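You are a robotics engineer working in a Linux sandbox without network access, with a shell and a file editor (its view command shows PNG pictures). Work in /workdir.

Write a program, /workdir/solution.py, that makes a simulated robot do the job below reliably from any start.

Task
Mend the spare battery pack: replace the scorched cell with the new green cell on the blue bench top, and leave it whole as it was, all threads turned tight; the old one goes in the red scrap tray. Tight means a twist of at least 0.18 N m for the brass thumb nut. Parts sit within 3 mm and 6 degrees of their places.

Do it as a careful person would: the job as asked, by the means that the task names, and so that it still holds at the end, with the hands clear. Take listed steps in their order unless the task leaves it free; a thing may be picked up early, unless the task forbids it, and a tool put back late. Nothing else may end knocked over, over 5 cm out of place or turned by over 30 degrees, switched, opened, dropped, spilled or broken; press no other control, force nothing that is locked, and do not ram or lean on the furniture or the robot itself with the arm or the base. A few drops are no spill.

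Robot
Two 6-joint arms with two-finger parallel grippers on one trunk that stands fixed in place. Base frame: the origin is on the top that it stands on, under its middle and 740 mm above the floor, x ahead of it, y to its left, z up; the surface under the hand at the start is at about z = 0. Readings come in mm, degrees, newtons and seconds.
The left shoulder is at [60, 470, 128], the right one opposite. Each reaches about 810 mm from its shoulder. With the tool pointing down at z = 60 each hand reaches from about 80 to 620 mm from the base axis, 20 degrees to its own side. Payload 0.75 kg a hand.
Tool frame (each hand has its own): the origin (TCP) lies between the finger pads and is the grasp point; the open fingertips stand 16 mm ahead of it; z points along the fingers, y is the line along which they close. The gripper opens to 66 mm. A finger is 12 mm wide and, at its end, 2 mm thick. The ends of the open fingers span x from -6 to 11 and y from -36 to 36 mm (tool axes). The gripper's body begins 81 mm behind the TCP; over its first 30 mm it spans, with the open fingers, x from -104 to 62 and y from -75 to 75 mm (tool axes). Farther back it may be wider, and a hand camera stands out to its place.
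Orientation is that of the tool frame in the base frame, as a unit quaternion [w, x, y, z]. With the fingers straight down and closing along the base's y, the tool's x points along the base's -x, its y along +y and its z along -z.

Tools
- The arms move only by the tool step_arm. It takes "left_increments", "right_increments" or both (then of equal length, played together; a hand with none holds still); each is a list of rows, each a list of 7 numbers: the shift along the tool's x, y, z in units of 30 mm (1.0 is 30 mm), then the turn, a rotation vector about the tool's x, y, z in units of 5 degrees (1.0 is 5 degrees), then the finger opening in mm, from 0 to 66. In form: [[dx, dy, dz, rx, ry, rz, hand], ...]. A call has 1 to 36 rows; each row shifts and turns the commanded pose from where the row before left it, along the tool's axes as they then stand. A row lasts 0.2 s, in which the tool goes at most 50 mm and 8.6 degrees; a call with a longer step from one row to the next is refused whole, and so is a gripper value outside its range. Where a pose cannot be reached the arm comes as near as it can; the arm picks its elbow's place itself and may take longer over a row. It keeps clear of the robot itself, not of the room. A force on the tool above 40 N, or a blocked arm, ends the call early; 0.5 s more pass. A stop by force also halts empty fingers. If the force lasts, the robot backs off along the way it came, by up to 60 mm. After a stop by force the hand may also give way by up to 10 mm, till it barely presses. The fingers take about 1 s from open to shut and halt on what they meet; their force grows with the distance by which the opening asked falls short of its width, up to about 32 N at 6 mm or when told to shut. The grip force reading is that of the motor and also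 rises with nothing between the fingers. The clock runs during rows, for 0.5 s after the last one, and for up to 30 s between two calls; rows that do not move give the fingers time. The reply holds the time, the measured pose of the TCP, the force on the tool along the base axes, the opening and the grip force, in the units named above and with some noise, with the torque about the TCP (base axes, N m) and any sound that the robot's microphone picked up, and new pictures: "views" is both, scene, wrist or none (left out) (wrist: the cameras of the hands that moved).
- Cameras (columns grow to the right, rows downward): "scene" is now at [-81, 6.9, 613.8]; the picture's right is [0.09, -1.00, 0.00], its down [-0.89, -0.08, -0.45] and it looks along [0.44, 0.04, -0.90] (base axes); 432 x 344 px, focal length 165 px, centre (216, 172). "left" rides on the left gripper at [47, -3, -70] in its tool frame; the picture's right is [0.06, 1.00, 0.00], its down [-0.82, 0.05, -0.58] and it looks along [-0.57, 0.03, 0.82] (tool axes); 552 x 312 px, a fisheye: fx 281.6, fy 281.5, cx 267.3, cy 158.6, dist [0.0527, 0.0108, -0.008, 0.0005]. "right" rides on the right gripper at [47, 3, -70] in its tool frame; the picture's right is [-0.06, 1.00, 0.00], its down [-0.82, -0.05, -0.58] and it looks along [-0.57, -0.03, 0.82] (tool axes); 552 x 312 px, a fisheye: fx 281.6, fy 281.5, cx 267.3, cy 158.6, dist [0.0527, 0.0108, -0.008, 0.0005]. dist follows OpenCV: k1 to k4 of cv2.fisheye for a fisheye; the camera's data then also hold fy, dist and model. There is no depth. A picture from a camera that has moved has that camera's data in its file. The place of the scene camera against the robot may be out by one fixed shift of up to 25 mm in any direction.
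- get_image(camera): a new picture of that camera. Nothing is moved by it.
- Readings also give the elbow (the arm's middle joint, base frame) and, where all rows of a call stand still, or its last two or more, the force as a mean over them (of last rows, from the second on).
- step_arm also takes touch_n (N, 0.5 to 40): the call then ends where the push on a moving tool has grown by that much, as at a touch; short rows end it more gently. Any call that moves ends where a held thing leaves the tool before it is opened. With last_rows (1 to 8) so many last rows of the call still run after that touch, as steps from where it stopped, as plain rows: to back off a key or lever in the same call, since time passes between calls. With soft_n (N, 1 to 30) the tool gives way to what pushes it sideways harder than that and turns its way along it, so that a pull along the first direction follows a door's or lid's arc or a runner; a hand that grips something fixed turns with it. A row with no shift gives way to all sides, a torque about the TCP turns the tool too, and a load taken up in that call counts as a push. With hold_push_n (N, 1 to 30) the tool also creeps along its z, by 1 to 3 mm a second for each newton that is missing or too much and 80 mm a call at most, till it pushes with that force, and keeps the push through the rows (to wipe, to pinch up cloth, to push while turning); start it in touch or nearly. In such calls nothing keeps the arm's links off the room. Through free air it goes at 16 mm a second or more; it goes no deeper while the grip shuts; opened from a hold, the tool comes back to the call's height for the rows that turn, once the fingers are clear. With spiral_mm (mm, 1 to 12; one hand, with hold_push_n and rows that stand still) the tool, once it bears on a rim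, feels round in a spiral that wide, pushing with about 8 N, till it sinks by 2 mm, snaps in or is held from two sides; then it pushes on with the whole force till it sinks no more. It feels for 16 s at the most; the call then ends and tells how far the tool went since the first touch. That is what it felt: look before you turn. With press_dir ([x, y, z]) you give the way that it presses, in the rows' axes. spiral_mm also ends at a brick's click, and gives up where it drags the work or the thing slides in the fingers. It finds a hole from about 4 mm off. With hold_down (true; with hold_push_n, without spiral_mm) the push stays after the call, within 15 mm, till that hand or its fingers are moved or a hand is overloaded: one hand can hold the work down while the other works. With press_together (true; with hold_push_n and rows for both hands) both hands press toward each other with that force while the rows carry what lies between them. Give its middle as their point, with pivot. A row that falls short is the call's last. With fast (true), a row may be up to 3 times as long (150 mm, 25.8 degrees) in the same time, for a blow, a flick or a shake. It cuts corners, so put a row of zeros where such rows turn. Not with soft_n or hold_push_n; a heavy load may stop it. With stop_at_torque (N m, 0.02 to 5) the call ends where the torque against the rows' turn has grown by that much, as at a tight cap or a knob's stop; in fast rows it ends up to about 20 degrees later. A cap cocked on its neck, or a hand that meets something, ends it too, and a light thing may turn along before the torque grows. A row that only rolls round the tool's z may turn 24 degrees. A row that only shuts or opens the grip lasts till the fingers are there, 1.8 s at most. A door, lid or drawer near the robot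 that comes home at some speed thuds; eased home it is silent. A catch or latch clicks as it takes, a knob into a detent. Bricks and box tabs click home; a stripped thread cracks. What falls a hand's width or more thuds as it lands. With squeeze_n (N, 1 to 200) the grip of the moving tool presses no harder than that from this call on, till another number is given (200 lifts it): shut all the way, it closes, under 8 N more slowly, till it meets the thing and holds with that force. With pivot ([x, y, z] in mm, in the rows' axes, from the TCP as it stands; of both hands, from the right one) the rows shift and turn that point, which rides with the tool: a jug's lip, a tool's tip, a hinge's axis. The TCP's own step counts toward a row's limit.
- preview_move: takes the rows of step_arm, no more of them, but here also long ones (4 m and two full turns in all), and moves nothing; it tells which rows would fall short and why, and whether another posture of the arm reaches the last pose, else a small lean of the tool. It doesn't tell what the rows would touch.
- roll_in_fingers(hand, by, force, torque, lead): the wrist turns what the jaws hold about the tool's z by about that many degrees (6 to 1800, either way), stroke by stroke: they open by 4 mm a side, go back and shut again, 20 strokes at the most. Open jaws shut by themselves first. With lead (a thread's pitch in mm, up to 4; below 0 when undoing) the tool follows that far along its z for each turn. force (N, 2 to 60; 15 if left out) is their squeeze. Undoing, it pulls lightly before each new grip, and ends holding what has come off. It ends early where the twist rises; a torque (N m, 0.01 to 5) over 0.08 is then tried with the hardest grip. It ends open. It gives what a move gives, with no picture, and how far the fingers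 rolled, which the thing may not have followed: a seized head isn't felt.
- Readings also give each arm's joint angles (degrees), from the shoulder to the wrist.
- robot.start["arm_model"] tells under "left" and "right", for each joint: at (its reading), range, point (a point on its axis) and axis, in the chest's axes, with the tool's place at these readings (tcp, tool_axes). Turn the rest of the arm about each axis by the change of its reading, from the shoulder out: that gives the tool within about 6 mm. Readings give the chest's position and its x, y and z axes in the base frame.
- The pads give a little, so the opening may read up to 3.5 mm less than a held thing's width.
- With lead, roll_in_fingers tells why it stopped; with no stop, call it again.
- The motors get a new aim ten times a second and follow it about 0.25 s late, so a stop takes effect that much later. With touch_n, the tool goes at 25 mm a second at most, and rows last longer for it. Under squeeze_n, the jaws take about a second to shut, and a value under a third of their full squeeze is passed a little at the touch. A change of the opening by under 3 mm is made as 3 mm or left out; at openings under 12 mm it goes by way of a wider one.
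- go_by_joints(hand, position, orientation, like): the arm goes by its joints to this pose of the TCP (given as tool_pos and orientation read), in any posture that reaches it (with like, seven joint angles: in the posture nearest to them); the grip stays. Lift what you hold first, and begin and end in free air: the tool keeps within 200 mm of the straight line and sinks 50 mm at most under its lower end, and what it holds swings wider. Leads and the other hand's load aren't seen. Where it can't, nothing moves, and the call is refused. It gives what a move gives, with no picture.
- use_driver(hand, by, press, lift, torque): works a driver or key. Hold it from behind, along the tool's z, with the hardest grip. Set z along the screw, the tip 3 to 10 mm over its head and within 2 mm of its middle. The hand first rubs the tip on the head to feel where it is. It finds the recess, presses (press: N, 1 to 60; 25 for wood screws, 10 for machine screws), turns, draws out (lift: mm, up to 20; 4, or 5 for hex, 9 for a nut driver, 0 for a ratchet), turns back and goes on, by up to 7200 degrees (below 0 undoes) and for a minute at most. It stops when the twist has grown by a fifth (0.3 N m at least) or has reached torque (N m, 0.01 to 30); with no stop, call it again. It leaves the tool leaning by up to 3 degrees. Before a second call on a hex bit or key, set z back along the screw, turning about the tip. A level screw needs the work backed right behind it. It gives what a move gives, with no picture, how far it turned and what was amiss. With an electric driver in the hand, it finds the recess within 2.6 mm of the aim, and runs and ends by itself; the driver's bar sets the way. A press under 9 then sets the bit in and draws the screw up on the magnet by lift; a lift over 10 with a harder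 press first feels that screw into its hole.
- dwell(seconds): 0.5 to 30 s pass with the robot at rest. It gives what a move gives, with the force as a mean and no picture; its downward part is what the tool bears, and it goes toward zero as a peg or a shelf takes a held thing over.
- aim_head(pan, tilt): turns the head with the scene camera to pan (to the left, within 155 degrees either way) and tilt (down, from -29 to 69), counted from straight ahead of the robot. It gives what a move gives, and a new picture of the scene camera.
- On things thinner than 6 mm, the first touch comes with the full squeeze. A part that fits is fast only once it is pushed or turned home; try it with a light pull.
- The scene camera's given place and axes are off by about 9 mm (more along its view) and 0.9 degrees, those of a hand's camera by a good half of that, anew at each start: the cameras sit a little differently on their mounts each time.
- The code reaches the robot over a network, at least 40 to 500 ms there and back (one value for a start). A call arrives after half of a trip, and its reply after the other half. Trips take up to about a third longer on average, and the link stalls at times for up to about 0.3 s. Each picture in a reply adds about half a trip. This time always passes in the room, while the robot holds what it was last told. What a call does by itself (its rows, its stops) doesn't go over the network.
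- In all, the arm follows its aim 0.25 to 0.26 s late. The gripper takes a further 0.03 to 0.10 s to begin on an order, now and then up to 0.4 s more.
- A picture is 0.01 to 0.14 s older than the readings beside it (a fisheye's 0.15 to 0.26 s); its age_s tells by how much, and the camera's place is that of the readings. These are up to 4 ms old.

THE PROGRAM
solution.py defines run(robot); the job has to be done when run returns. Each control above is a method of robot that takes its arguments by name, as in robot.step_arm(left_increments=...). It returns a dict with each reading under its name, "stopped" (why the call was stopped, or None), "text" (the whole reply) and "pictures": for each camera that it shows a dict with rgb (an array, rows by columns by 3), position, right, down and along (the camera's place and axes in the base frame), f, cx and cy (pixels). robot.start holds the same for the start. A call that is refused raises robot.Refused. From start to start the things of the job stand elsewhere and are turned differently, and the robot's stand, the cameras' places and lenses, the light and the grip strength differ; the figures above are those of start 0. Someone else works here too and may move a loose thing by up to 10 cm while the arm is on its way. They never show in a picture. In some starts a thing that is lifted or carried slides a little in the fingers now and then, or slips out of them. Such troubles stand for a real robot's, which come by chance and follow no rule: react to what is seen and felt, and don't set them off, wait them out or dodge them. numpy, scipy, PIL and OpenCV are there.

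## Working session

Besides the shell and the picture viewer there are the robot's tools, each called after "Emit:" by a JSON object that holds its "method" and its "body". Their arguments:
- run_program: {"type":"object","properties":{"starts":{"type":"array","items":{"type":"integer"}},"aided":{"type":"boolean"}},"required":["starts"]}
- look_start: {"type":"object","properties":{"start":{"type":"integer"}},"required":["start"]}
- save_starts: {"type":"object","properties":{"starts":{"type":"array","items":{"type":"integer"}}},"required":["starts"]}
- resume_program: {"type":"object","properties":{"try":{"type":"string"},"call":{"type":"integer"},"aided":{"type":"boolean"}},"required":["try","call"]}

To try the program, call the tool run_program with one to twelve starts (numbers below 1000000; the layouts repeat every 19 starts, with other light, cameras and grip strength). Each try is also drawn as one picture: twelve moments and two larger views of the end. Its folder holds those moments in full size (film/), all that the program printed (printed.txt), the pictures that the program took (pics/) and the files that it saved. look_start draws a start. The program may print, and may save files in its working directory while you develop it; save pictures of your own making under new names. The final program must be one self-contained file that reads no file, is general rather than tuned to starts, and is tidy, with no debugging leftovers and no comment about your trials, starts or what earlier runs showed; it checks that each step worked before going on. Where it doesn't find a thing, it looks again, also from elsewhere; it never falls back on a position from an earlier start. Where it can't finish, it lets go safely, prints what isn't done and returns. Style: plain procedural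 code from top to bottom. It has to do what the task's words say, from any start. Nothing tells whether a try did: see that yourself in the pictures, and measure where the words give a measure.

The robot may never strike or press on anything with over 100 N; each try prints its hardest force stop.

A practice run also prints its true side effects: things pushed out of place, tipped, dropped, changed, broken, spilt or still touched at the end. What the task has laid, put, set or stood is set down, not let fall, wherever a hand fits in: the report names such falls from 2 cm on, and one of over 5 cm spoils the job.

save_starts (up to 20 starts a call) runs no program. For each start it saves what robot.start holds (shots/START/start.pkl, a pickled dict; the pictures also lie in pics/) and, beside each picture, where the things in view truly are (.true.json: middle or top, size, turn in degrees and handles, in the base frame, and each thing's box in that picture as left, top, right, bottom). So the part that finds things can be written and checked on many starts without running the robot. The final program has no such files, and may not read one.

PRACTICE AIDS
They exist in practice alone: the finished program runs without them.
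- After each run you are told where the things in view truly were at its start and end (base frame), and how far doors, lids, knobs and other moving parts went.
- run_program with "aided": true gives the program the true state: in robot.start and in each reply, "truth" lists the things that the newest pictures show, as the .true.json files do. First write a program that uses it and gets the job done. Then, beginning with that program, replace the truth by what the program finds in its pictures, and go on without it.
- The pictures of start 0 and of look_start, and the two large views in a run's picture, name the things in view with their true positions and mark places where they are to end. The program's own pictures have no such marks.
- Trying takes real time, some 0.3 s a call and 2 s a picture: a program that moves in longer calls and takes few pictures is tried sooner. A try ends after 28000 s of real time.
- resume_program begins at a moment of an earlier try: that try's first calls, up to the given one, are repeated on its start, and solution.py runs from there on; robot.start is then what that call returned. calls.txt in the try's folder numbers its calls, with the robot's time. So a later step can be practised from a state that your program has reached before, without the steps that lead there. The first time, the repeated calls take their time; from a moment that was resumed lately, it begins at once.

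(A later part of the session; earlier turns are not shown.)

View /workdir/dev/a.png

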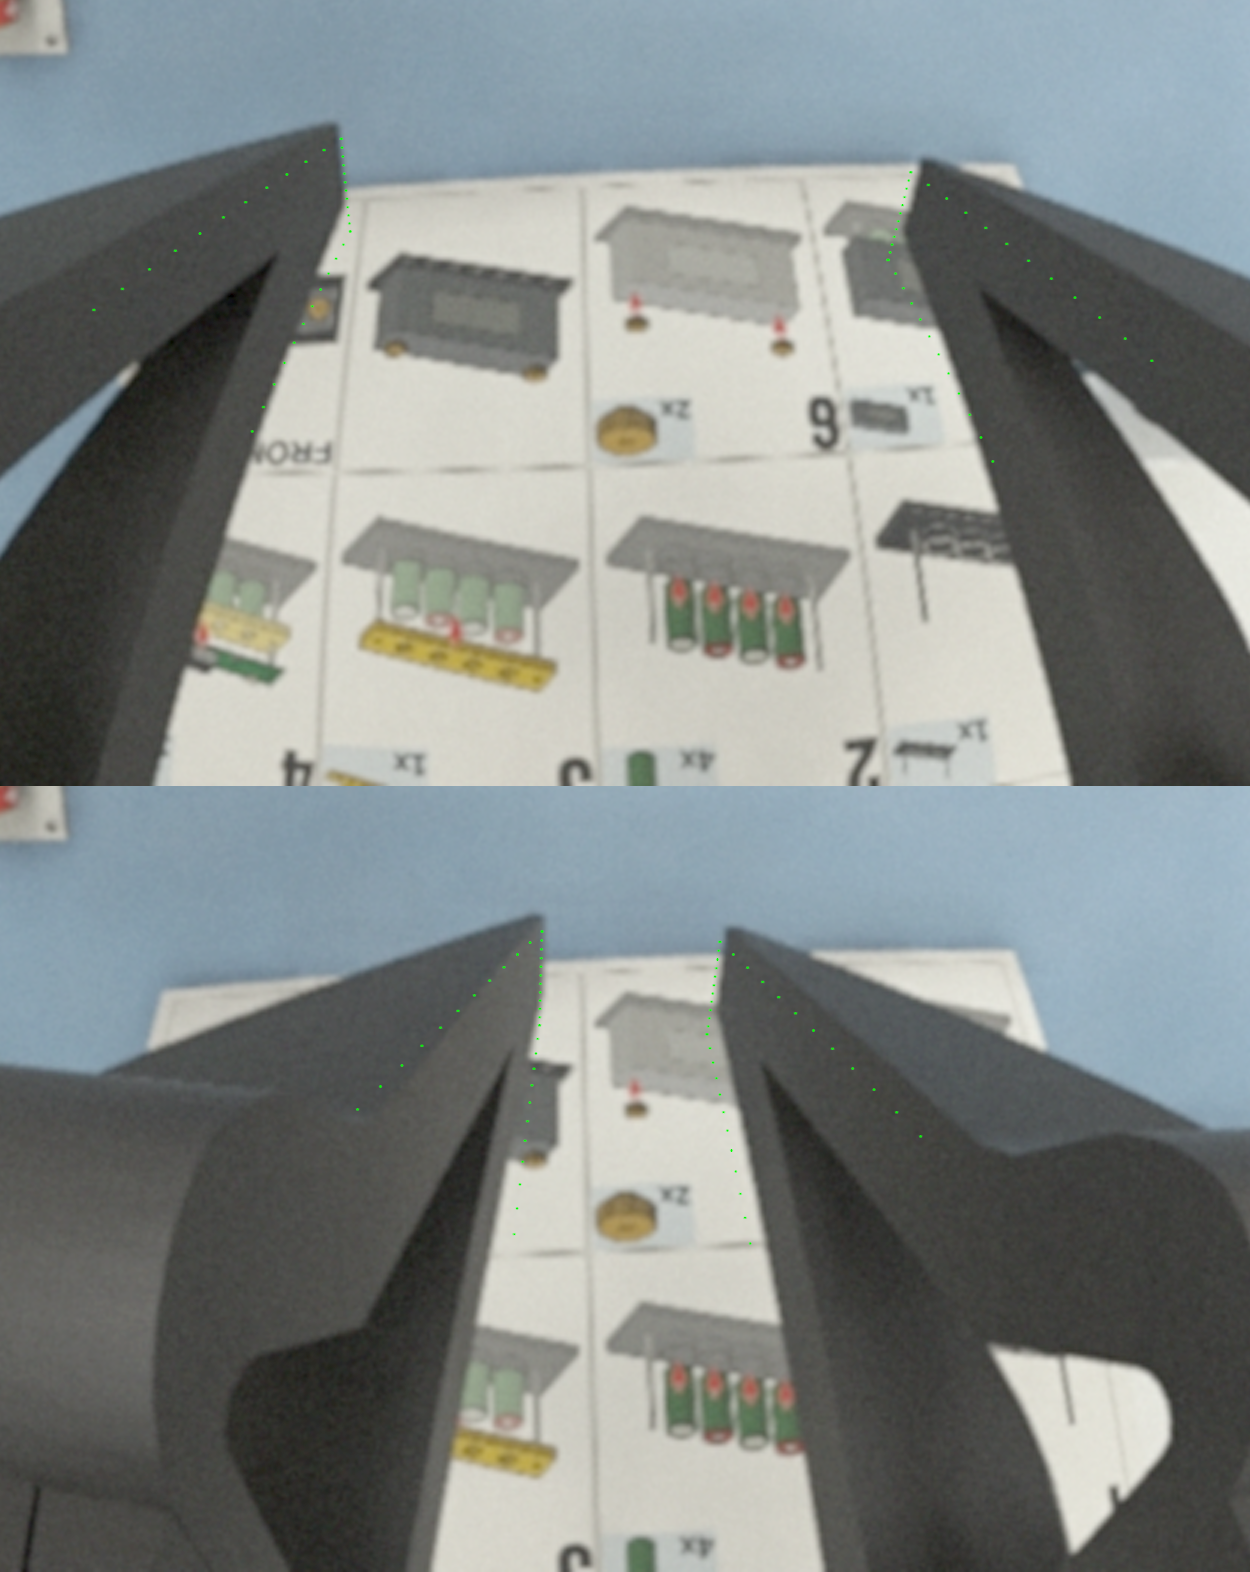

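```bash
cd /workdir; ls; ls dev src runs; cat src/_head.py src/a_geom.py src/b_edges.py
```

```text
dev
pics
runs
shots
solution.py
src
start0
dev:
a.png
all.png
cal.pkl
core0.py
edge.py
kin.py
lib0.py
lib1.py
lib2.py
mont.py
t1.py
t2.py
t3.py
t4.py
t5.py
t6.py
t7.py
vis.py

runs:
002_start1
003_start7
004_start7
005_start0
005_start16
005_start4
006_start0
007_start0
008_start0
009_start0
010_start0

src:
_head.py
a_geom.py
b_edges.py
from types import SimpleNamespace as Record

import cv2
import numpy as np
from numpy.linalg import inv, norm
from scipy.spatial.transform import Rotation


# ------------------------------------------------------------------ geometry
# Poses are 4 x 4 matrices in millimetres; angles are in degrees.

def rotation(vector):
    return cv2.Rodrigues(np.radians(np.asarray(vector, float)))[0]


def rotation_vector(matrix):
    return Rotation.from_matrix(matrix[:3, :3]).as_rotvec(degrees=True)


def pose(position=(0, 0, 0), turn=(0, 0, 0)):
    """A pose from a position and a rotation (a vector or a matrix)."""
    result = np.eye(4)
    result[:3, :3] = turn if np.ndim(turn) == 2 else rotation(turn)
    result[:3, 3] = position
    return result


def flat(x, y, z=0.0, yaw=0.0):
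    return pose((x, y, z), (0, 0, yaw))


def nudged(base, step):
    """The pose after a shift and a turn (six numbers) along its own axes."""
    return base @ pose(step[:3], step[3:])


def difference(base, other):
    """The six numbers that nudge base onto other."""
    between = inv(base) @ other
    return np.r_[between[:3, 3], rotation_vector(between)]


def raised(base, height):
    return flat(0, 0, height) @ base


def placed(base, points):
    return np.asarray(points, float) @ base[:3, :3].T + base[:3, 3]


def heading(base):
    return np.degrees(np.arctan2(base[1, 0], base[0, 0]))


def tool_pose(position, yaw, pitch=0.0):
    """Fingers down, the camera looking toward yaw; pitch swings the fingers that way."""
    return flat(*position, yaw) @ pose(turn=(0, 180 - pitch, 0))


def squared(matrix):
    left, _, right = np.linalg.svd(np.array(matrix, float))
    return left @ right


# ------------------------------------------------------------------ shapes and their edges
# A shape is a list of upright blocks with rounded corners; one without height is a mark.

def block(half_x, half_y, corner, bottom, top, colour=None, x=0.0, y=0.0, edges=True):
    return Record(half=np.array([half_x, half_y], float), corner=corner, bottom=bottom, top=top,
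                  colour=colour, middle=np.array([x, y], float), edges=edges)


def disc(radius, bottom, top, colour=None, x=0.0, edges=True):
    return block(radius, radius, radius, bottom, top, colour, x, edges=edges)


def lifted(shape, height, x=0.0):
    return [Record(**{**vars(b), "bottom": b.bottom + height, "top": b.top + height,
                      "middle": b.middle + (x, 0)}) for b in shape]


def outline(b, spacing):
    """Points round a block and their outward normals, in plan."""
    inner = b.half - b.corner
    count = max(3, int(np.pi / 2 * b.corner / spacing * 1.5))
    points, normals = [], []
    for quarter, signs in enumerate(((1, 1), (-1, 1), (-1, -1), (1, -1))):
        angles = (quarter + (np.arange(count) + 0.5) / count) * np.pi / 2
        arc = np.c_[np.cos(angles), np.sin(angles)]
        side = np.array([-np.sin(quarter * np.pi / 2), np.cos(quarter * np.pi / 2)])
        length = 2 * inner[quarter % 2]
        steps = int(length / spacing)
        along = np.outer((np.arange(steps) + 0.5) * length / max(steps, 1), (-side[1], side[0]))
        points += [inner * signs + b.corner * arc, inner * signs + b.corner * side + along]
        normals += [arc, np.tile(side, (steps, 1))]
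    return np.vstack(points) + b.middle, np.vstack(normals)


def hidden_by(b, points, eye):
    """Which points does the block hide from the eye?"""
    rays = eye - points
    rays[np.abs(rays) < 1e-9] = 1e-9
    low = (np.r_[b.middle - b.half, b.bottom] + 0.05 - points) / rays
    high = (np.r_[b.middle + b.half, b.top] - 0.05 - points) / rays
    enter, leave = np.minimum(low, high).max(1), np.maximum(low, high).min(1)
    if b.corner == b.half[0]:
        offset = points[:, :2] - b.middle
        square = (rays[:, :2] ** 2).sum(1)
        nearest = -(offset * rays[:, :2]).sum(1) / square
        depth = nearest ** 2 - ((offset ** 2).sum(1) - b.corner ** 2) / square
        enter = np.maximum(enter, nearest - np.sqrt(np.maximum(depth, 0)))
        leave = np.minimum(leave, nearest + np.sqrt(np.maximum(depth, 0)))
    return (leave > np.maximum(enter, 0) + 1e-6) & (enter < 1)


def visible_edges(shape, eye, spacing=2.5):
    """Edge points that the eye sees, with their directions and the number of their block."""
    found = []
    for number, b in enumerate(shape):
        if not b.edges:
            continue
        plan, normals = outline(b, spacing)
        facing = ((eye[:2] - plan) * normals).sum(1) > 0
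        along = np.c_[-normals[:, 1], normals[:, 0], np.zeros(len(plan))]
        points, directions = [], []
        for z, open_to_eye in ((b.top, eye[2] > b.top), (b.bottom, eye[2] < b.bottom)):
            if z == b.top or b.top > b.bottom:
                shown = facing | open_to_eye
                points.append(np.c_[plan, np.full(len(plan), z)][shown])
                directions.append(along[shown])
            if b.top == b.bottom:
                break
        heights = np.arange(b.bottom + spacing / 2, b.top, spacing)
        for k in np.flatnonzero(facing != np.roll(facing, 1)):
            centre = plan[k] - b.corner * normals[k]
            to_eye = eye[:2] - centre
            angle = np.arctan2(to_eye[1], to_eye[0]) + (-1 if facing[k] else 1) * np.arccos(
                min(1.0, b.corner / norm(to_eye)))
            rim = centre + b.corner * np.array([np.cos(angle), np.sin(angle)])
            points.append(np.c_[np.tile(rim, (len(heights), 1)), heights])
            directions.append(np.tile((0.0, 0.0, 1.0), (len(heights), 1)))
        points, directions = np.vstack(points), np.vstack(directions)
        shown = np.ones(len(points), bool)
        for other in shape:
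            if other is not b and other.top > other.bottom:
                shown &= ~hidden_by(other, points, eye)
        found.append((points[shown], directions[shown], np.full(shown.sum(), number)))
    return [np.concatenate(part) for part in zip(*found)]


def project(picture, points):
    """Pixels of points given in the camera's axes."""
    lens = picture.lens
    radius = np.hypot(points[..., 0], points[..., 1]) + 1e-9
    if lens.get("model") == "fisheye":
        angle = np.arctan2(radius, points[..., 2])
        spread = angle * np.polyval([*lens["dist"][::-1], 1], np.minimum(angle, 1.4) ** 2)
    else:
        spread = radius / np.maximum(points[..., 2], 1e-3)
    focal = (lens["f"], lens.get("fy", lens["f"]))
    return points[..., :2] * (spread / radius)[..., None] * focal + (lens["cx"], lens["cy"])


def sample(image, pixels):
    grid = np.clip(pixels, -1e4, 1e4).astype(np.float32)
    return cv2.remap(image, grid if grid.ndim == 3 else grid[:, None], None, cv2.INTER_LINEAR)


def nearest_edges(picture, pixels, normals, reach):
    """How far along each normal the likeliest edge lies, how strong it is and whether it can be seen."""
    steps = np.arange(-reach - 1, reach + 1.01, 0.5)
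    lines = pixels[:, None] + steps[:, None] * normals[:, None]
    across = (normals[:, ::-1] * (1.2, -1.2))[:, None]
    profile = sum(sample(picture.rgb, lines + side * across) for side in (-1, 0, 1)) / 3
    slope = norm(profile[:, 2:] - profile[:, :-2], axis=2)
    steps, clear = steps[1:-1], sample(picture.clear, lines)[:, 1:-1] > 0.99
    peak = np.zeros_like(clear)
    peak[:, 1:-1] = (slope[:, 1:-1] >= slope[:, :-2]) & (slope[:, 1:-1] > slope[:, 2:])
    merit = (peak & clear) * np.sqrt(slope) * np.exp(-(steps / reach) ** 2)
    rows, best = np.arange(len(pixels)), np.clip(merit.argmax(1), 1, len(steps) - 2)
    before, top, after = (slope[rows, best + k] for k in (-1, 0, 1))
    offset = steps[best] + np.clip((before - after) / np.minimum(before - 2 * top + after, -1e-6), -2, 2) / 4
    return offset, top * (merit[rows, best] > 0), clear[:, len(steps) // 2]


def fit_edges(picture, edges_for, seen_from, prior, covariance, start=None, reaches=(7, 5, 3.5, 2.5, 2, 2)):
    """Adjust a state so that a shape's edges lie on the picture's.

    seen_from(state) is the shape's pose in the camera's axes, edges_for(eye) its edges.
    """
    stiffness = inv(covariance)
    state = np.array(prior if start is None else start, float)
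    result = Record(state=state, covariance=covariance, support=0.0, share=0.0)
    for reach in reaches:
        relative = seen_from(state)
        points, directions, blocks = edges_for(inv(relative)[:3, 3])
        pixels = project(picture, placed(relative, points))
        tangents = project(picture, placed(relative, points + 0.1 * directions)) - pixels
        normals = tangents[:, ::-1] * (1, -1) / (norm(tangents, axis=1, keepdims=True) + 1e-12)
        if len(points) < 8:
            return result
        offsets, strength, clear = nearest_edges(picture, pixels, normals, reach)
        used = clear & (strength > 2.5)
        if used.sum() < 8:
            return result
        by_pose = np.stack([((project(picture, placed(nudged(relative, step), points)) - pixels)
                             * normals).sum(1) for step in np.eye(6) * 0.01], 1) / 0.01
        by_state = np.stack([difference(relative, seen_from(state + step))
                             for step in np.eye(len(state)) * 0.01], 1) / 0.01
        slopes, width = by_pose @ by_state, max(0.6, 0.3 * reach)
        trust = used * np.minimum(strength / 12, 1) / width ** 2 / max(2, used.sum() / 60)
        change = np.zeros(len(state))
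        for _ in range(5):
            weights = trust / (1 + ((offsets - slopes @ change) / width) ** 2) ** 2
            normal = slopes.T @ (slopes * weights[:, None]) + stiffness
            change = np.linalg.solve(normal, slopes.T @ (weights * offsets) - stiffness @ (state - prior))
        state = state + change
    agree = used * np.exp(-(offsets - slopes @ change) ** 2)
    strain = (state - prior) @ stiffness @ (state - prior)
    return Record(state=state, covariance=inv(normal), share=agree.sum() / clear.sum(), seen=clear.sum(),
                  support=(agree * np.minimum(strength / 12, 1)).sum() - strain,
                  agree=agree, blocks=blocks, clear=clear)
```

```bash
cd /workdir; cat dev/lib2.py; cat dev/core0.py; cat dev/mont.py; cat solution.py | tail -80
```

```text
import numpy as np, cv2, json, pickle
from scipy.spatial.transform import Rotation as Rot
np.set_printoptions(suppress=True, precision=2, linewidth=200)
DOWN = np.array([[-1.,0,0],[0,1,0],[0,0,-1]])
def rz(d): return Rot.from_euler('z', d, degrees=True).as_matrix()
def ry(d): return Rot.from_euler('y', d, degrees=True).as_matrix()
def rx(d): return Rot.from_euler('x', d, degrees=True).as_matrix()
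def quat2R(q): return Rot.from_quat([q[1],q[2],q[3],q[0]]).as_matrix()
class S: pass
def pose(h): return np.array(S.last[h+'_tool_pos']), quat2R(S.last[h+'_orientation'])
def init(robot):
    S.robot=robot; S.last=robot.start; S.grip={h:min(66,robot.start[h+'_gripper_width']) for h in ('left','right')}
    S.log=[robot.start]; S.cmd={h:pose(h) for h in ('left','right')}; S.verbose=True
def truth(name,r=None):
    return [t for t in (r or S.robot.start)['truth'] if name in t['name']]
def rows_to(p0,R0,p1,R1,grip,step=30,turn=7):
    rv=Rot.from_matrix(R0.T@R1).as_rotvec()
    n=int(max(1,np.ceil(np.linalg.norm(p1-p0)/step),np.ceil(np.degrees(np.linalg.norm(rv))/turn)))
    rows=[];R=R0
    for i in range(n):
        rows.append(list(R.T@(p1-p0)/n/30)+list(np.degrees(rv)/n/5)+[grip])
        R=R@Rot.from_rotvec(rv/n).as_matrix()
    return [[float(v) for v in r] for r in rows]
def call(name,**kw):
    r=getattr(S.robot,name)(**kw); r['call']=(name,kw); S.log.append(r)
    if 'left_tool_pos' in r: S.last=r
    return r
def step(h,rows,**kw): return call('step_arm',**{h+'_increments':rows},**kw)
def show(h,tag=''):
    if not S.verbose: return
    p,R=pose(h); r=S.last
    print(len(S.log)-1,tag,h[0],'t',r['time_s'],'p',p,'rot',Rot.from_matrix(R@DOWN.T).as_euler('xyz',degrees=True).round(1),'F',r[h+'_ft_force'],'T',r[h+'_torque'],'w',r[h+'_gripper_width'],r[h+'_grasp_force'],r['stopped'] or '')
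def go(h,p,R=None,step_=30,**kw):
    p0,R0=S.cmd[h]
    if R is None: R=R0
    p=np.array(p,float)
    rows=rows_to(p0,R0,p,R,S.grip[h],step_)
    while rows:
        step(h,rows[:36],**kw); rows=rows[36:]
    S.cmd[h]=(p,R); S.last['cmd']=(h,p,R)
    if S.last['stopped']: S.cmd[h]=pose(h)
    show(h,'go %s'%p.round(1))
    return S.last
def grip(h,w,n=1,**kw):
    S.grip[h]=w; step(h,[[0,0,0,0,0,0,w]]*n,**kw); show(h,'grip %s'%w)
def pic(c):
    r=call('get_image',camera=c); r['state']={k:v for k,v in S.last.items() if k not in('pictures','text','truth','state')}; return r
def dump():
    pickle.dump(S.log,open('log.pkl','wb'))
def rv(v): return Rot.from_rotvec(np.radians(v)).as_matrix()
J6=[0,1,3,4,5,6]
def fk(m,q,axes=False):
    R=np.eye(3); t=np.zeros(3); A=[];Pp=[]
    for k,j in enumerate(J6):
        a=np.array(m['axis'][j]); a=a/np.linalg.norm(a); p=np.array(m['point'][j])+[0,0,128]
        A.append(R@a); Pp.append(R@p+t)
        Rj=rv(a*(q[k]-m['at'][j])); t=t+R@(p-Rj@p); R=R@Rj
    Rt=np.array(m['tool_axes']).T; u,_,v=np.linalg.svd(Rt)
    out=R@(np.array(m['tcp'])+[0,0,128])+t, R@u@v
    return out+(np.array(A),np.array(Pp)) if axes else out
def q6(h): return np.array(S.last[h+'_joint angles'])[J6]
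def ik(m,p,R,q):
    q=q.copy()
    for i in range(60):
        p0,R0,A,Pp=fk(m,q,True)
        e=np.r_[p-p0,200*Rot.from_matrix(R@R0.T).as_rotvec()]
        if np.linalg.norm(e)<0.01: break
        J=np.vstack([np.cross(A,p0-Pp).T,200*A.T])
        d=np.degrees(np.linalg.solve(J.T@J+np.eye(6)*10,J.T@e)); q+=d*min(1,15/np.abs(d).max())
    return q
OFF={'left':np.array([-0.98,-0.4,0.1,1.34,0.56,2.84]),'right':np.array([0,0,0,0,0,4.])}
MODEL=pickle.load(open('/workdir/shots/0/start.pkl','rb'))['arm_model'] if False else None
def toread(h,p,R):
    m=S.model[h]; q=ik(m,np.array(p,float),R,q6(h)); return fk(m,q-OFF[h])
def goT(h,p,R,settle=0,**kw):
    pr,Rr=toread(h,p,R); go(h,pr,Rr,**kw)
    for i in range(settle):
        p1,R1=pose(h); pc,Rc=S.cmd[h]
        if np.linalg.norm(p1-pr)<0.7: break
        go(h,pc+0.8*(pr-p1),Rot.from_rotvec(0.8*Rot.from_matrix(Rr@R1.T).as_rotvec()).as_matrix()@Rc)
    print('   true',fk(S.model[h],q6(h)+OFF[h])[0],'want',np.array(p))
def extra(r):
    return [l for l in r['text'].split('\n') if not l.startswith(('left_','right_','chest','time_s'))]
def short(r):
    return [(t['name'][-10:],t.get('centre'),t.get('size'),t.get('yaw'),t.get('tilt'),t.get('foot_top_z')) for t in r.get('truth',[]) if not any(k in t['name'] for k in('leaflet','meter','goggles','scrap'))]
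MODEL0= {'left': {'at': [49.38, 1.59, 0.0, 75.8, -0.02, 103.44, 49.2], 'range': [[-175.0, 175.0], [-104.0, 70.0], [0.0, 0.0], [2.0, 178.0], [-175.0, 175.0], [-105.0, 126.0], [-175.0, 175.0]], 'point': [[60.0, 470.0, -48.0], [60.0, 470.0, 0.0], [60.0, 470.0, 0.0], [104.2, 418.5, 298.3], [231.3, 270.3, 341.9], [294.8, 196.3, 363.8], [293.8, 197.5, 259.0]], 'axis': [[0.0, 0.0, -1.0], [0.759, 0.6511, 0.0], [0.0, 0.0, 0.0], [0.759, 0.6511, 0.0], [-0.6354, 0.7407, -0.2183], [0.759, 0.6511, 0.0003], [0.0093, -0.0112, 0.9999]], 'slides': [False, False, False, False, False, False, False], 'tcp': [293.0, 198.5, 164.0], 'tool_axes': [[-1.0, 0.0022, 0.0085], [0.0023, 0.9999, 0.0112], [-0.0085, 0.0112, -0.9999]]}, 'right': {'at': [61.57, 26.58, 0.0, 45.08, 0.06, 109.31, 61.33], 'range': [[-175.0, 175.0], [-104.0, 70.0], [0.0, 0.0], [2.0, 178.0], [-175.0, 175.0], [-105.0, 126.0], [-175.0, 175.0]], 'point': [[60.0, -470.0, -48.0], [60.0, -470.0, 0.0], [60.0, -470.0, 0.0], [149.3, -305.1, 241.7], [239.6, -138.2, 304.6], [284.8, -54.7, 336.0], [283.9, -56.2, 231.3]], 'axis': [[0.0, 0.0, 1.0], [-0.8794, 0.4761, 0.0], [0.0, 0.0, 0.0], [-0.8794, 0.4761, 0.0], [0.4519, 0.8348, 0.3146], [-0.8796, 0.4758, 0.001], [-0.009, -0.0144, -0.9999]], 'slides': [False, False, False, False, False, False, False], 'tcp': [283.1, -57.6, 136.3], 'tool_axes': [[-1.0, -0.0038, 0.0082], [-0.0039, 0.9999, -0.0144], [-0.0082, -0.0144, -0.9999]]}}
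import time
DEAD=np.array([0.15,0.45,0.4,0.1,0.15,0.12])
def qfine(h):
    m=S.model[h]; q0=q6(h); p,R=pose(h); p0,R0,A,Pp=fk(m,q0,True)
    J=np.vstack([np.radians(np.cross(A,p0-Pp).T)/0.08,A.T/0.05,np.eye(6)/0.035])
    e=np.r_[(p-p0)/0.08,Rot.from_matrix(R@R0.T).as_rotvec(degrees=True)/0.05,np.zeros(6)]
    return q0+np.linalg.lstsq(J,e,rcond=None)[0]
def tpose(h): return fk(S.model[h],qfine(h)+OFF[h])
def goP(h,p,R,tol=0.6,n=5,step_=30,**kw):
    m=S.model[h]; p=np.array(p,float)
    if not hasattr(S,'bias'): S.bias={'left':np.zeros(6),'right':np.zeros(6)}
    q=qfine(h); qt=ik(m,p,R,q+OFF[h])-OFF[h]; qc=ik(m,*S.cmd[h],q); v=S.verbose; S.verbose=False
    for i in range(n):
        e=qt-q; need=np.abs(e)>0.04; d=np.sign(e)*need
        qn=np.where(need,qt+S.bias[h]+DEAD*d*(0.5 if i==0 else 1),qc)
        if i>0:
            stuck=need&(d==dl)&(np.abs(q-ql)<0.05); qn=np.where(stuck,qc+e+0.05*d,qn)
        go(h,*fk(m,qn),step_=step_,**kw); ql=q; q=qfine(h); qc=qn; dl=d
        if S.last['stopped']: break
        mv=np.abs(q-ql)>0.08
        S.bias[h]=np.where(mv,qc-q-DEAD*np.sign(q-ql),np.clip(S.bias[h],qc-q-DEAD,qc-q+DEAD))
        pt,Rt=tpose(h)
        if np.linalg.norm(pt-p)<tol: break
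    S.verbose=v; pt,Rt=tpose(h)
    print(len(S.log)-1,'goP',p,'err',pt-p,Rot.from_matrix(Rt@R.T).as_rotvec(degrees=True),'it',i+1,'F',S.last[h+'_ft_force'],S.last['stopped'] or '')
def rel(h,rows,**kw):
    p,R=S.cmd[h]
    for r in rows:
        p=p+R@np.array(r[:3])*30; R=R@rv(np.array(r[3:6])*5)
    step(h,rows,**kw); S.cmd[h]=(p,R); S.grip[h]=rows[-1][6]
    if S.last['stopped']: S.cmd[h]=pose(h)
    return S.last
def roll(a,w,per=23.5):
    n=int(np.ceil(abs(a)/per)); return [[0,0,0,0,0,a/n/5,w]]*n
def still(w,n=1): return [[0,0,0,0,0,0,w]]*n
def dz(d,w,n=1): return [[0,0,d/30/n,0,0,0,w]]*n
import pickle
for f in ('_head','a_geom','b_edges'): exec(open(f'/workdir/src/{f}.py').read())
np.set_printoptions(suppress=True, precision=2, linewidth=200)
def mkpic(p,width=66):
    clear=np.zeros(p['rgb'].shape[:2],np.float32); clear[2:-2,2:-2]=1
    return Record(lens=p,rgb=cv2.GaussianBlur(p['rgb'].astype(np.float32),(0,0),0.7),clear=clear,read=pose(p['position'],squared(np.array([p['right'],p['down'],p['along']]).T)),width=width)
def ovl(pic,pts,rel,s=2,img=None,col=(0,255,0),flip=True):
    if img is None: img=cv2.resize(pic.lens['rgb'][...,::-1].copy(),None,fx=s,fy=s,interpolation=cv2.INTER_CUBIC)
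    X=placed(rel,pts)
    for u in (project(pic,X[X[:,2]>1])+.5)*s-.5: cv2.circle(img,tuple(int(v) for v in np.round(np.clip(u,-1e3,1e4)*16)),10,col,-1,cv2.LINE_AA,4)
    return img
def nominal(st,h):
    m=st['arm_model'][h]; T=pose(np.array(m['tcp'])+st['chest position'],squared(np.array(m['tool_axes']).T)); return inv(T)@mkpic(st['pictures'][h]).read
import sys, cv2, numpy as np
def mont(files, out, cols=2, scale=1.5, rot=True, label=True):
    ims=[]
    for f in files:
        a=cv2.imread(f) if isinstance(f,str) else f
        if isinstance(f,str) and rot and ('left' in f or 'right' in f): a=a[::-1,::-1].copy()
        a=cv2.resize(a,None,fx=scale,fy=scale,interpolation=cv2.INTER_CUBIC if scale>=1 else cv2.INTER_AREA)
        if label and isinstance(f,str): cv2.putText(a,f.split('/')[-1][:-4],(4,16),cv2.FONT_HERSHEY_SIMPLEX,0.55,(0,255,255),1,cv2.LINE_AA)
        ims.append(a)
    H=max(i.shape[0] for i in ims); W=max(i.shape[1] for i in ims)
    rows=(len(ims)+cols-1)//cols
    M=np.zeros((rows*H,cols*W,3),np.uint8)
    for k,a in enumerate(ims):
        M[k//cols*H:k//cols*H+a.shape[0],k%cols*W:k%cols*W+a.shape[1]]=a
    cv2.imwrite(out,M)
if __name__=='__main__':
    import argparse
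    p=argparse.ArgumentParser(); p.add_argument('files',nargs='+'); p.add_argument('-o',default='/workdir/dev/a.png'); p.add_argument('-c',type=int,default=2); p.add_argument('-s',type=float,default=1.5); p.add_argument('--norot',action='store_true')
    a=p.parse_args(); mont(a.files,a.o,a.c,a.s,not a.norot)
    return [l for l in r['text'].split('\n') if not l.startswith(('left_','right_','chest','time_s'))]
def short(r):
    return [(t['name'][-10:],t.get('centre'),t.get('size'),t.get('yaw'),t.get('tilt'),t.get('foot_top_z')) for t in r.get('truth',[]) if not any(k in t['name'] for k in('leaflet','meter','goggles','scrap'))]
MODEL0= {'left': {'at': [49.38, 1.59, 0.0, 75.8, -0.02, 103.44, 49.2], 'range': [[-175.0, 175.0], [-104.0, 70.0], [0.0, 0.0], [2.0, 178.0], [-175.0, 175.0], [-105.0, 126.0], [-175.0, 175.0]], 'point': [[60.0, 470.0, -48.0], [60.0, 470.0, 0.0], [60.0, 470.0, 0.0], [104.2, 418.5, 298.3], [231.3, 270.3, 341.9], [294.8, 196.3, 363.8], [293.8, 197.5, 259.0]], 'axis': [[0.0, 0.0, -1.0], [0.759, 0.6511, 0.0], [0.0, 0.0, 0.0], [0.759, 0.6511, 0.0], [-0.6354, 0.7407, -0.2183], [0.759, 0.6511, 0.0003], [0.0093, -0.0112, 0.9999]], 'slides': [False, False, False, False, False, False, False], 'tcp': [293.0, 198.5, 164.0], 'tool_axes': [[-1.0, 0.0022, 0.0085], [0.0023, 0.9999, 0.0112], [-0.0085, 0.0112, -0.9999]]}, 'right': {'at': [61.57, 26.58, 0.0, 45.08, 0.06, 109.31, 61.33], 'range': [[-175.0, 175.0], [-104.0, 70.0], [0.0, 0.0], [2.0, 178.0], [-175.0, 175.0], [-105.0, 126.0], [-175.0, 175.0]], 'point': [[60.0, -470.0, -48.0], [60.0, -470.0, 0.0], [60.0, -470.0, 0.0], [149.3, -305.1, 241.7], [239.6, -138.2, 304.6], [284.8, -54.7, 336.0], [283.9, -56.2, 231.3]], 'axis': [[0.0, 0.0, 1.0], [-0.8794, 0.4761, 0.0], [0.0, 0.0, 0.0], [-0.8794, 0.4761, 0.0], [0.4519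, 0.8348, 0.3146], [-0.8796, 0.4758, 0.001], [-0.009, -0.0144, -0.9999]], 'slides': [False, False, False, False, False, False, False], 'tcp': [283.1, -57.6, 136.3], 'tool_axes': [[-1.0, -0.0038, 0.0082], [-0.0039, 0.9999, -0.0144], [-0.0082, -0.0144, -0.9999]]}}
import time
DEAD=np.array([0.15,0.45,0.4,0.1,0.15,0.12])
def qfine(h):
    m=S.model[h]; q0=q6(h); p,R=pose(h); p0,R0,A,Pp=fk(m,q0,True)
    J=np.vstack([np.radians(np.cross(A,p0-Pp).T)/0.08,A.T/0.05,np.eye(6)/0.035])
    e=np.r_[(p-p0)/0.08,Rot.from_matrix(R@R0.T).as_rotvec(degrees=True)/0.05,np.zeros(6)]
    return q0+np.linalg.lstsq(J,e,rcond=None)[0]
def tpose(h): return fk(S.model[h],qfine(h)+OFF[h])
def goP(h,p,R,tol=0.6,n=5,step_=30,**kw):
    m=S.model[h]; p=np.array(p,float)
    if not hasattr(S,'bias'): S.bias={'left':np.zeros(6),'right':np.zeros(6)}
    q=qfine(h); qt=ik(m,p,R,q+OFF[h])-OFF[h]; qc=ik(m,*S.cmd[h],q); v=S.verbose; S.verbose=False
    for i in range(n):
        e=qt-q; need=np.abs(e)>0.04; d=np.sign(e)*need
        qn=np.where(need,qt+S.bias[h]+DEAD*d*(0.5 if i==0 else 1),qc)
        if i>0:
            stuck=need&(d==dl)&(np.abs(q-ql)<0.05); qn=np.where(stuck,qc+e+0.05*d,qn)
        go(h,*fk(m,qn),step_=step_,**kw); ql=q; q=qfine(h); qc=qn; dl=d
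        if S.last['stopped']: break
        mv=np.abs(q-ql)>0.08
        S.bias[h]=np.where(mv,qc-q-DEAD*np.sign(q-ql),np.clip(S.bias[h],qc-q-DEAD,qc-q+DEAD))
        pt,Rt=tpose(h)
        if np.linalg.norm(pt-p)<tol: break
    S.verbose=v; pt,Rt=tpose(h)
    print(len(S.log)-1,'goP',p,'err',pt-p,Rot.from_matrix(Rt@R.T).as_rotvec(degrees=True),'it',i+1,'F',S.last[h+'_ft_force'],S.last['stopped'] or '')
def rel(h,rows,**kw):
    p,R=S.cmd[h]
    for r in rows:
        p=p+R@np.array(r[:3])*30; R=R@rv(np.array(r[3:6])*5)
    step(h,rows,**kw); S.cmd[h]=(p,R); S.grip[h]=rows[-1][6]
    if S.last['stopped']: S.cmd[h]=pose(h)
    return S.last
def roll(a,w,per=23.5):
    n=int(np.ceil(abs(a)/per)); return [[0,0,0,0,0,a/n/5,w]]*n
def still(w,n=1): return [[0,0,0,0,0,0,w]]*n
def dz(d,w,n=1): return [[0,0,d/30/n,0,0,0,w]]*n
def run(robot):
    robot.start.update(robot.step_arm(left_increments=[[0,0,0,0,0,0,66]]))
    init(robot); S.model=MODEL0; S.verbose=False
    h='left'; S.grip[h]=66; m=S.model[h]
    c=np.array([173.5,53,0.]); R=rz(-96)@DOWN
    rng=np.random.default_rng(0); data=[]
    for k,(P,Rk) in enumerate(((c+[0,0,200],R),(np.array([200,250,150.]),R),(np.array([280,330,60.]),R))):
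        go(h,P+[0,0,0],Rk); qc=ik(m,*S.cmd[h],q6(h))
        for i in range(50):
            dq=rng.choice([0,0.1,0.2,0.4,0.8],6)*np.where(i//6%2,1,-1)*np.where(rng.random(6)<0.85,1,-1)
            qc=qc+dq; go(h,*fk(m,qc)); q1=qfine(h); F=S.last['left_ft_force']+S.last['left_torque']
            if i%3==0: rel(h,still(66))
            data.append((k,qc.copy(),q1,qfine(h),F))
    pickle.dump(data,open('steps.pkl','wb'))
    go(h,[280,330,200],R)
    P=c+[-25,45,165]; R2=rz(-70)@DOWN
    for d in ([20,0,0],[-20,0,0],[0,20,0],[0,-20,0],[0,0,20],[0,0,-12]):
        go(h,P+d,R2); go(h,P,R2,step_=8); rel(h,still(66)); pic(h)
    for a in (rx(5),rx(-5),ry(5),ry(-5),rz(5),rz(-5)):
        go(h,P,a@R2); go(h,P,R2); rel(h,still(66)); pic(h)
    S.verbose=True
    grip(h,42)
    goP(h,c+[0,0,140],R); goP(h,c+[0,0,110],R,step_=10); pic(h)
    rel(h,still(0),squeeze_n=200); show(h,'shut'); pic(h)
    goP(h,c+[0,0,165],R,step_=10,n=2); pic(h); print(short(S.log[-1]))
    goP(h,c+[-45,5,165],R,step_=10,n=2); pic(h)
    d=np.array([190,290,0.])
    goP(h,d+[0,0,165],R,n=1); goP(h,d+[0,0,35],R); goP(h,d+[0,0,25.5],R,step_=4,n=2); grip(h,60); goP(h,d+[0,0,70],R,n=1); pic(h)
    goP(h,d+[0,0,170],R,n=1)
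    goP(h,c+[-40,40,150],rz(-50)@DOWN,n=1); pic(h)
    goP(h,c+[0,0,140],R); pic(h); goP(h,c+[0,0,90],R,step_=10); pic(h)
    rel(h,still(0),squeeze_n=200); show(h,'shut'); pic(h)
    goP(h,c+[0,0,150],R,step_=10,n=2); pic(h); print(short(S.log[-1]))
    goP(h,c+[-45,5,150],R,step_=10,n=2); pic(h)
    d=np.array([100,260,0.])
    goP(h,d+[0,0,150],R,n=1); goP(h,d+[0,0,35],R); goP(h,d+[0,0,18],R,step_=4,n=2); grip(h,60); goP(h,d+[0,0,70],R,n=1); pic(h)
    goP(h,d+[0,0,170],R,n=1)
    for yaw,p in ((-5,c+[-70,0,150]),(-50,c+[-40,40,140]),(-96,c+[0,30,150])):
        goP(h,p,rz(yaw)@DOWN,n=1); print(short(pic(h)))
    dump()
```

View /workdir/start0/pics/000_scene.png

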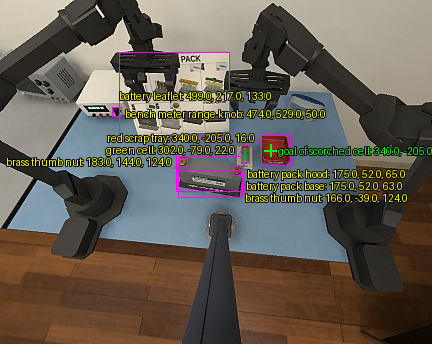

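```bash
cd /workdir; ls runs/010_start0 runs/010_start0/pics; python3 dev/mont.py $(ls runs/010_start0/pics/*left.png | tail -12) -c 3 -s 1.15; cat shots/0/pics/000_scene.true.json | head -100
```

```text
runs/010_start0:
calls.txt
film
film.png
log.pkl
pics
printed.txt
solution.py
steps.pkl

runs/010_start0/pics:
196_left.json
196_left.png
415_left.json
415_left.png
419_left.json
419_left.png
424_left.json
424_left.png
428_left.json
428_left.png
432_left.json
432_left.png
436_left.json
436_left.png
440_left.json
440_left.png
444_left.json
444_left.png
448_left.json
448_left.png
452_left.json
452_left.png
457_left.json
457_left.png
461_left.json
461_left.png
470_left.json
470_left.png
472_left.json
472_left.png
475_left.json
475_left.png
478_left.json
478_left.png
490_left.json
490_left.png
493_left.json
493_left.png
499_left.json
499_left.png
505_left.json
505_left.png
507_left.json
507_left.png
510_left.json
510_left.png
514_left.json
514_left.png
525_left.json
525_left.png
528_left.json
528_left.png
530_left.json
530_left.png
532_left.json
532_left.png
{"time_s": 0.0, "things": [{"name": "battery pack base", "centre": [175.0, 52.0, 63.0], "size": [240.0, 92.0, 126.0], "yaw": -95.0, "tilt": 0, "foot_top_z": [0.0, 126.0], "box": [178, 170, 242, 197]}, {"name": "green cell", "centre": [302.0, -79.0, 22.0], "size": [32.0, 32.0, 70.0], "yaw": -90.0, "tilt": 90, "foot_top_z": [5.0, 39.0], "box": [241, 145, 249, 163]}, {"name": "battery pack hood", "centre": [175.0, 52.0, 65.0], "size": [221.0, 55.0, 102.0], "yaw": -95.0, "tilt": 0, "foot_top_z": [14.0, 116.0], "box": [176, 156, 243, 191]}, {"name": "brass thumb nut", "centre": [183.0, 144.0, 124.0], "size": [26.0, 26.0, 16.0], "yaw": -95.0, "tilt": 0, "foot_top_z": [116.0, 132.0], "box": [178, 158, 187, 166]}, {"name": "brass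 thumb nut", "centre": [166.0, -39.0, 124.0], "size": [26.0, 26.0, 16.0], "yaw": -95.0, "tilt": 0, "foot_top_z": [116.0, 132.0], "box": [233, 166, 241, 175]}, {"name": "scrap", "top": [340.0, -205.0, 4.0], "size": [104.0, 124.0], "yaw": -90.0}, {"name": "battery leaflet", "centre": [499.0, 217.0, 133.0], "size": [420.0, 193.0, 265.0], "yaw": -82.0, "tilt": 0, "foot_top_z": [0.0, 265.0], "box": [119, 52, 229, 136]}, {"name": "red scrap tray", "centre": [340.0, -205.0, 16.0], "size": [110.0, 130.0, 32.0], "yaw": -90.0, "tilt": 0, "foot_top_z": [0.0, 32.0], "box": [261, 135, 290, 165]}, {"name": "bench meter range knob", "centre": [474.0, 529.0, 50.0], "handles": [[475.0, 529.0, 50.0]], "moves": "turns", "axis": [1.0, 0.09, 0.0], "pivot": [485.0, 530.0, 50.0], "now": 0.0, "shut_open": [0.0, 180.0], "box": [112, 107, 121, 116]}]}
```

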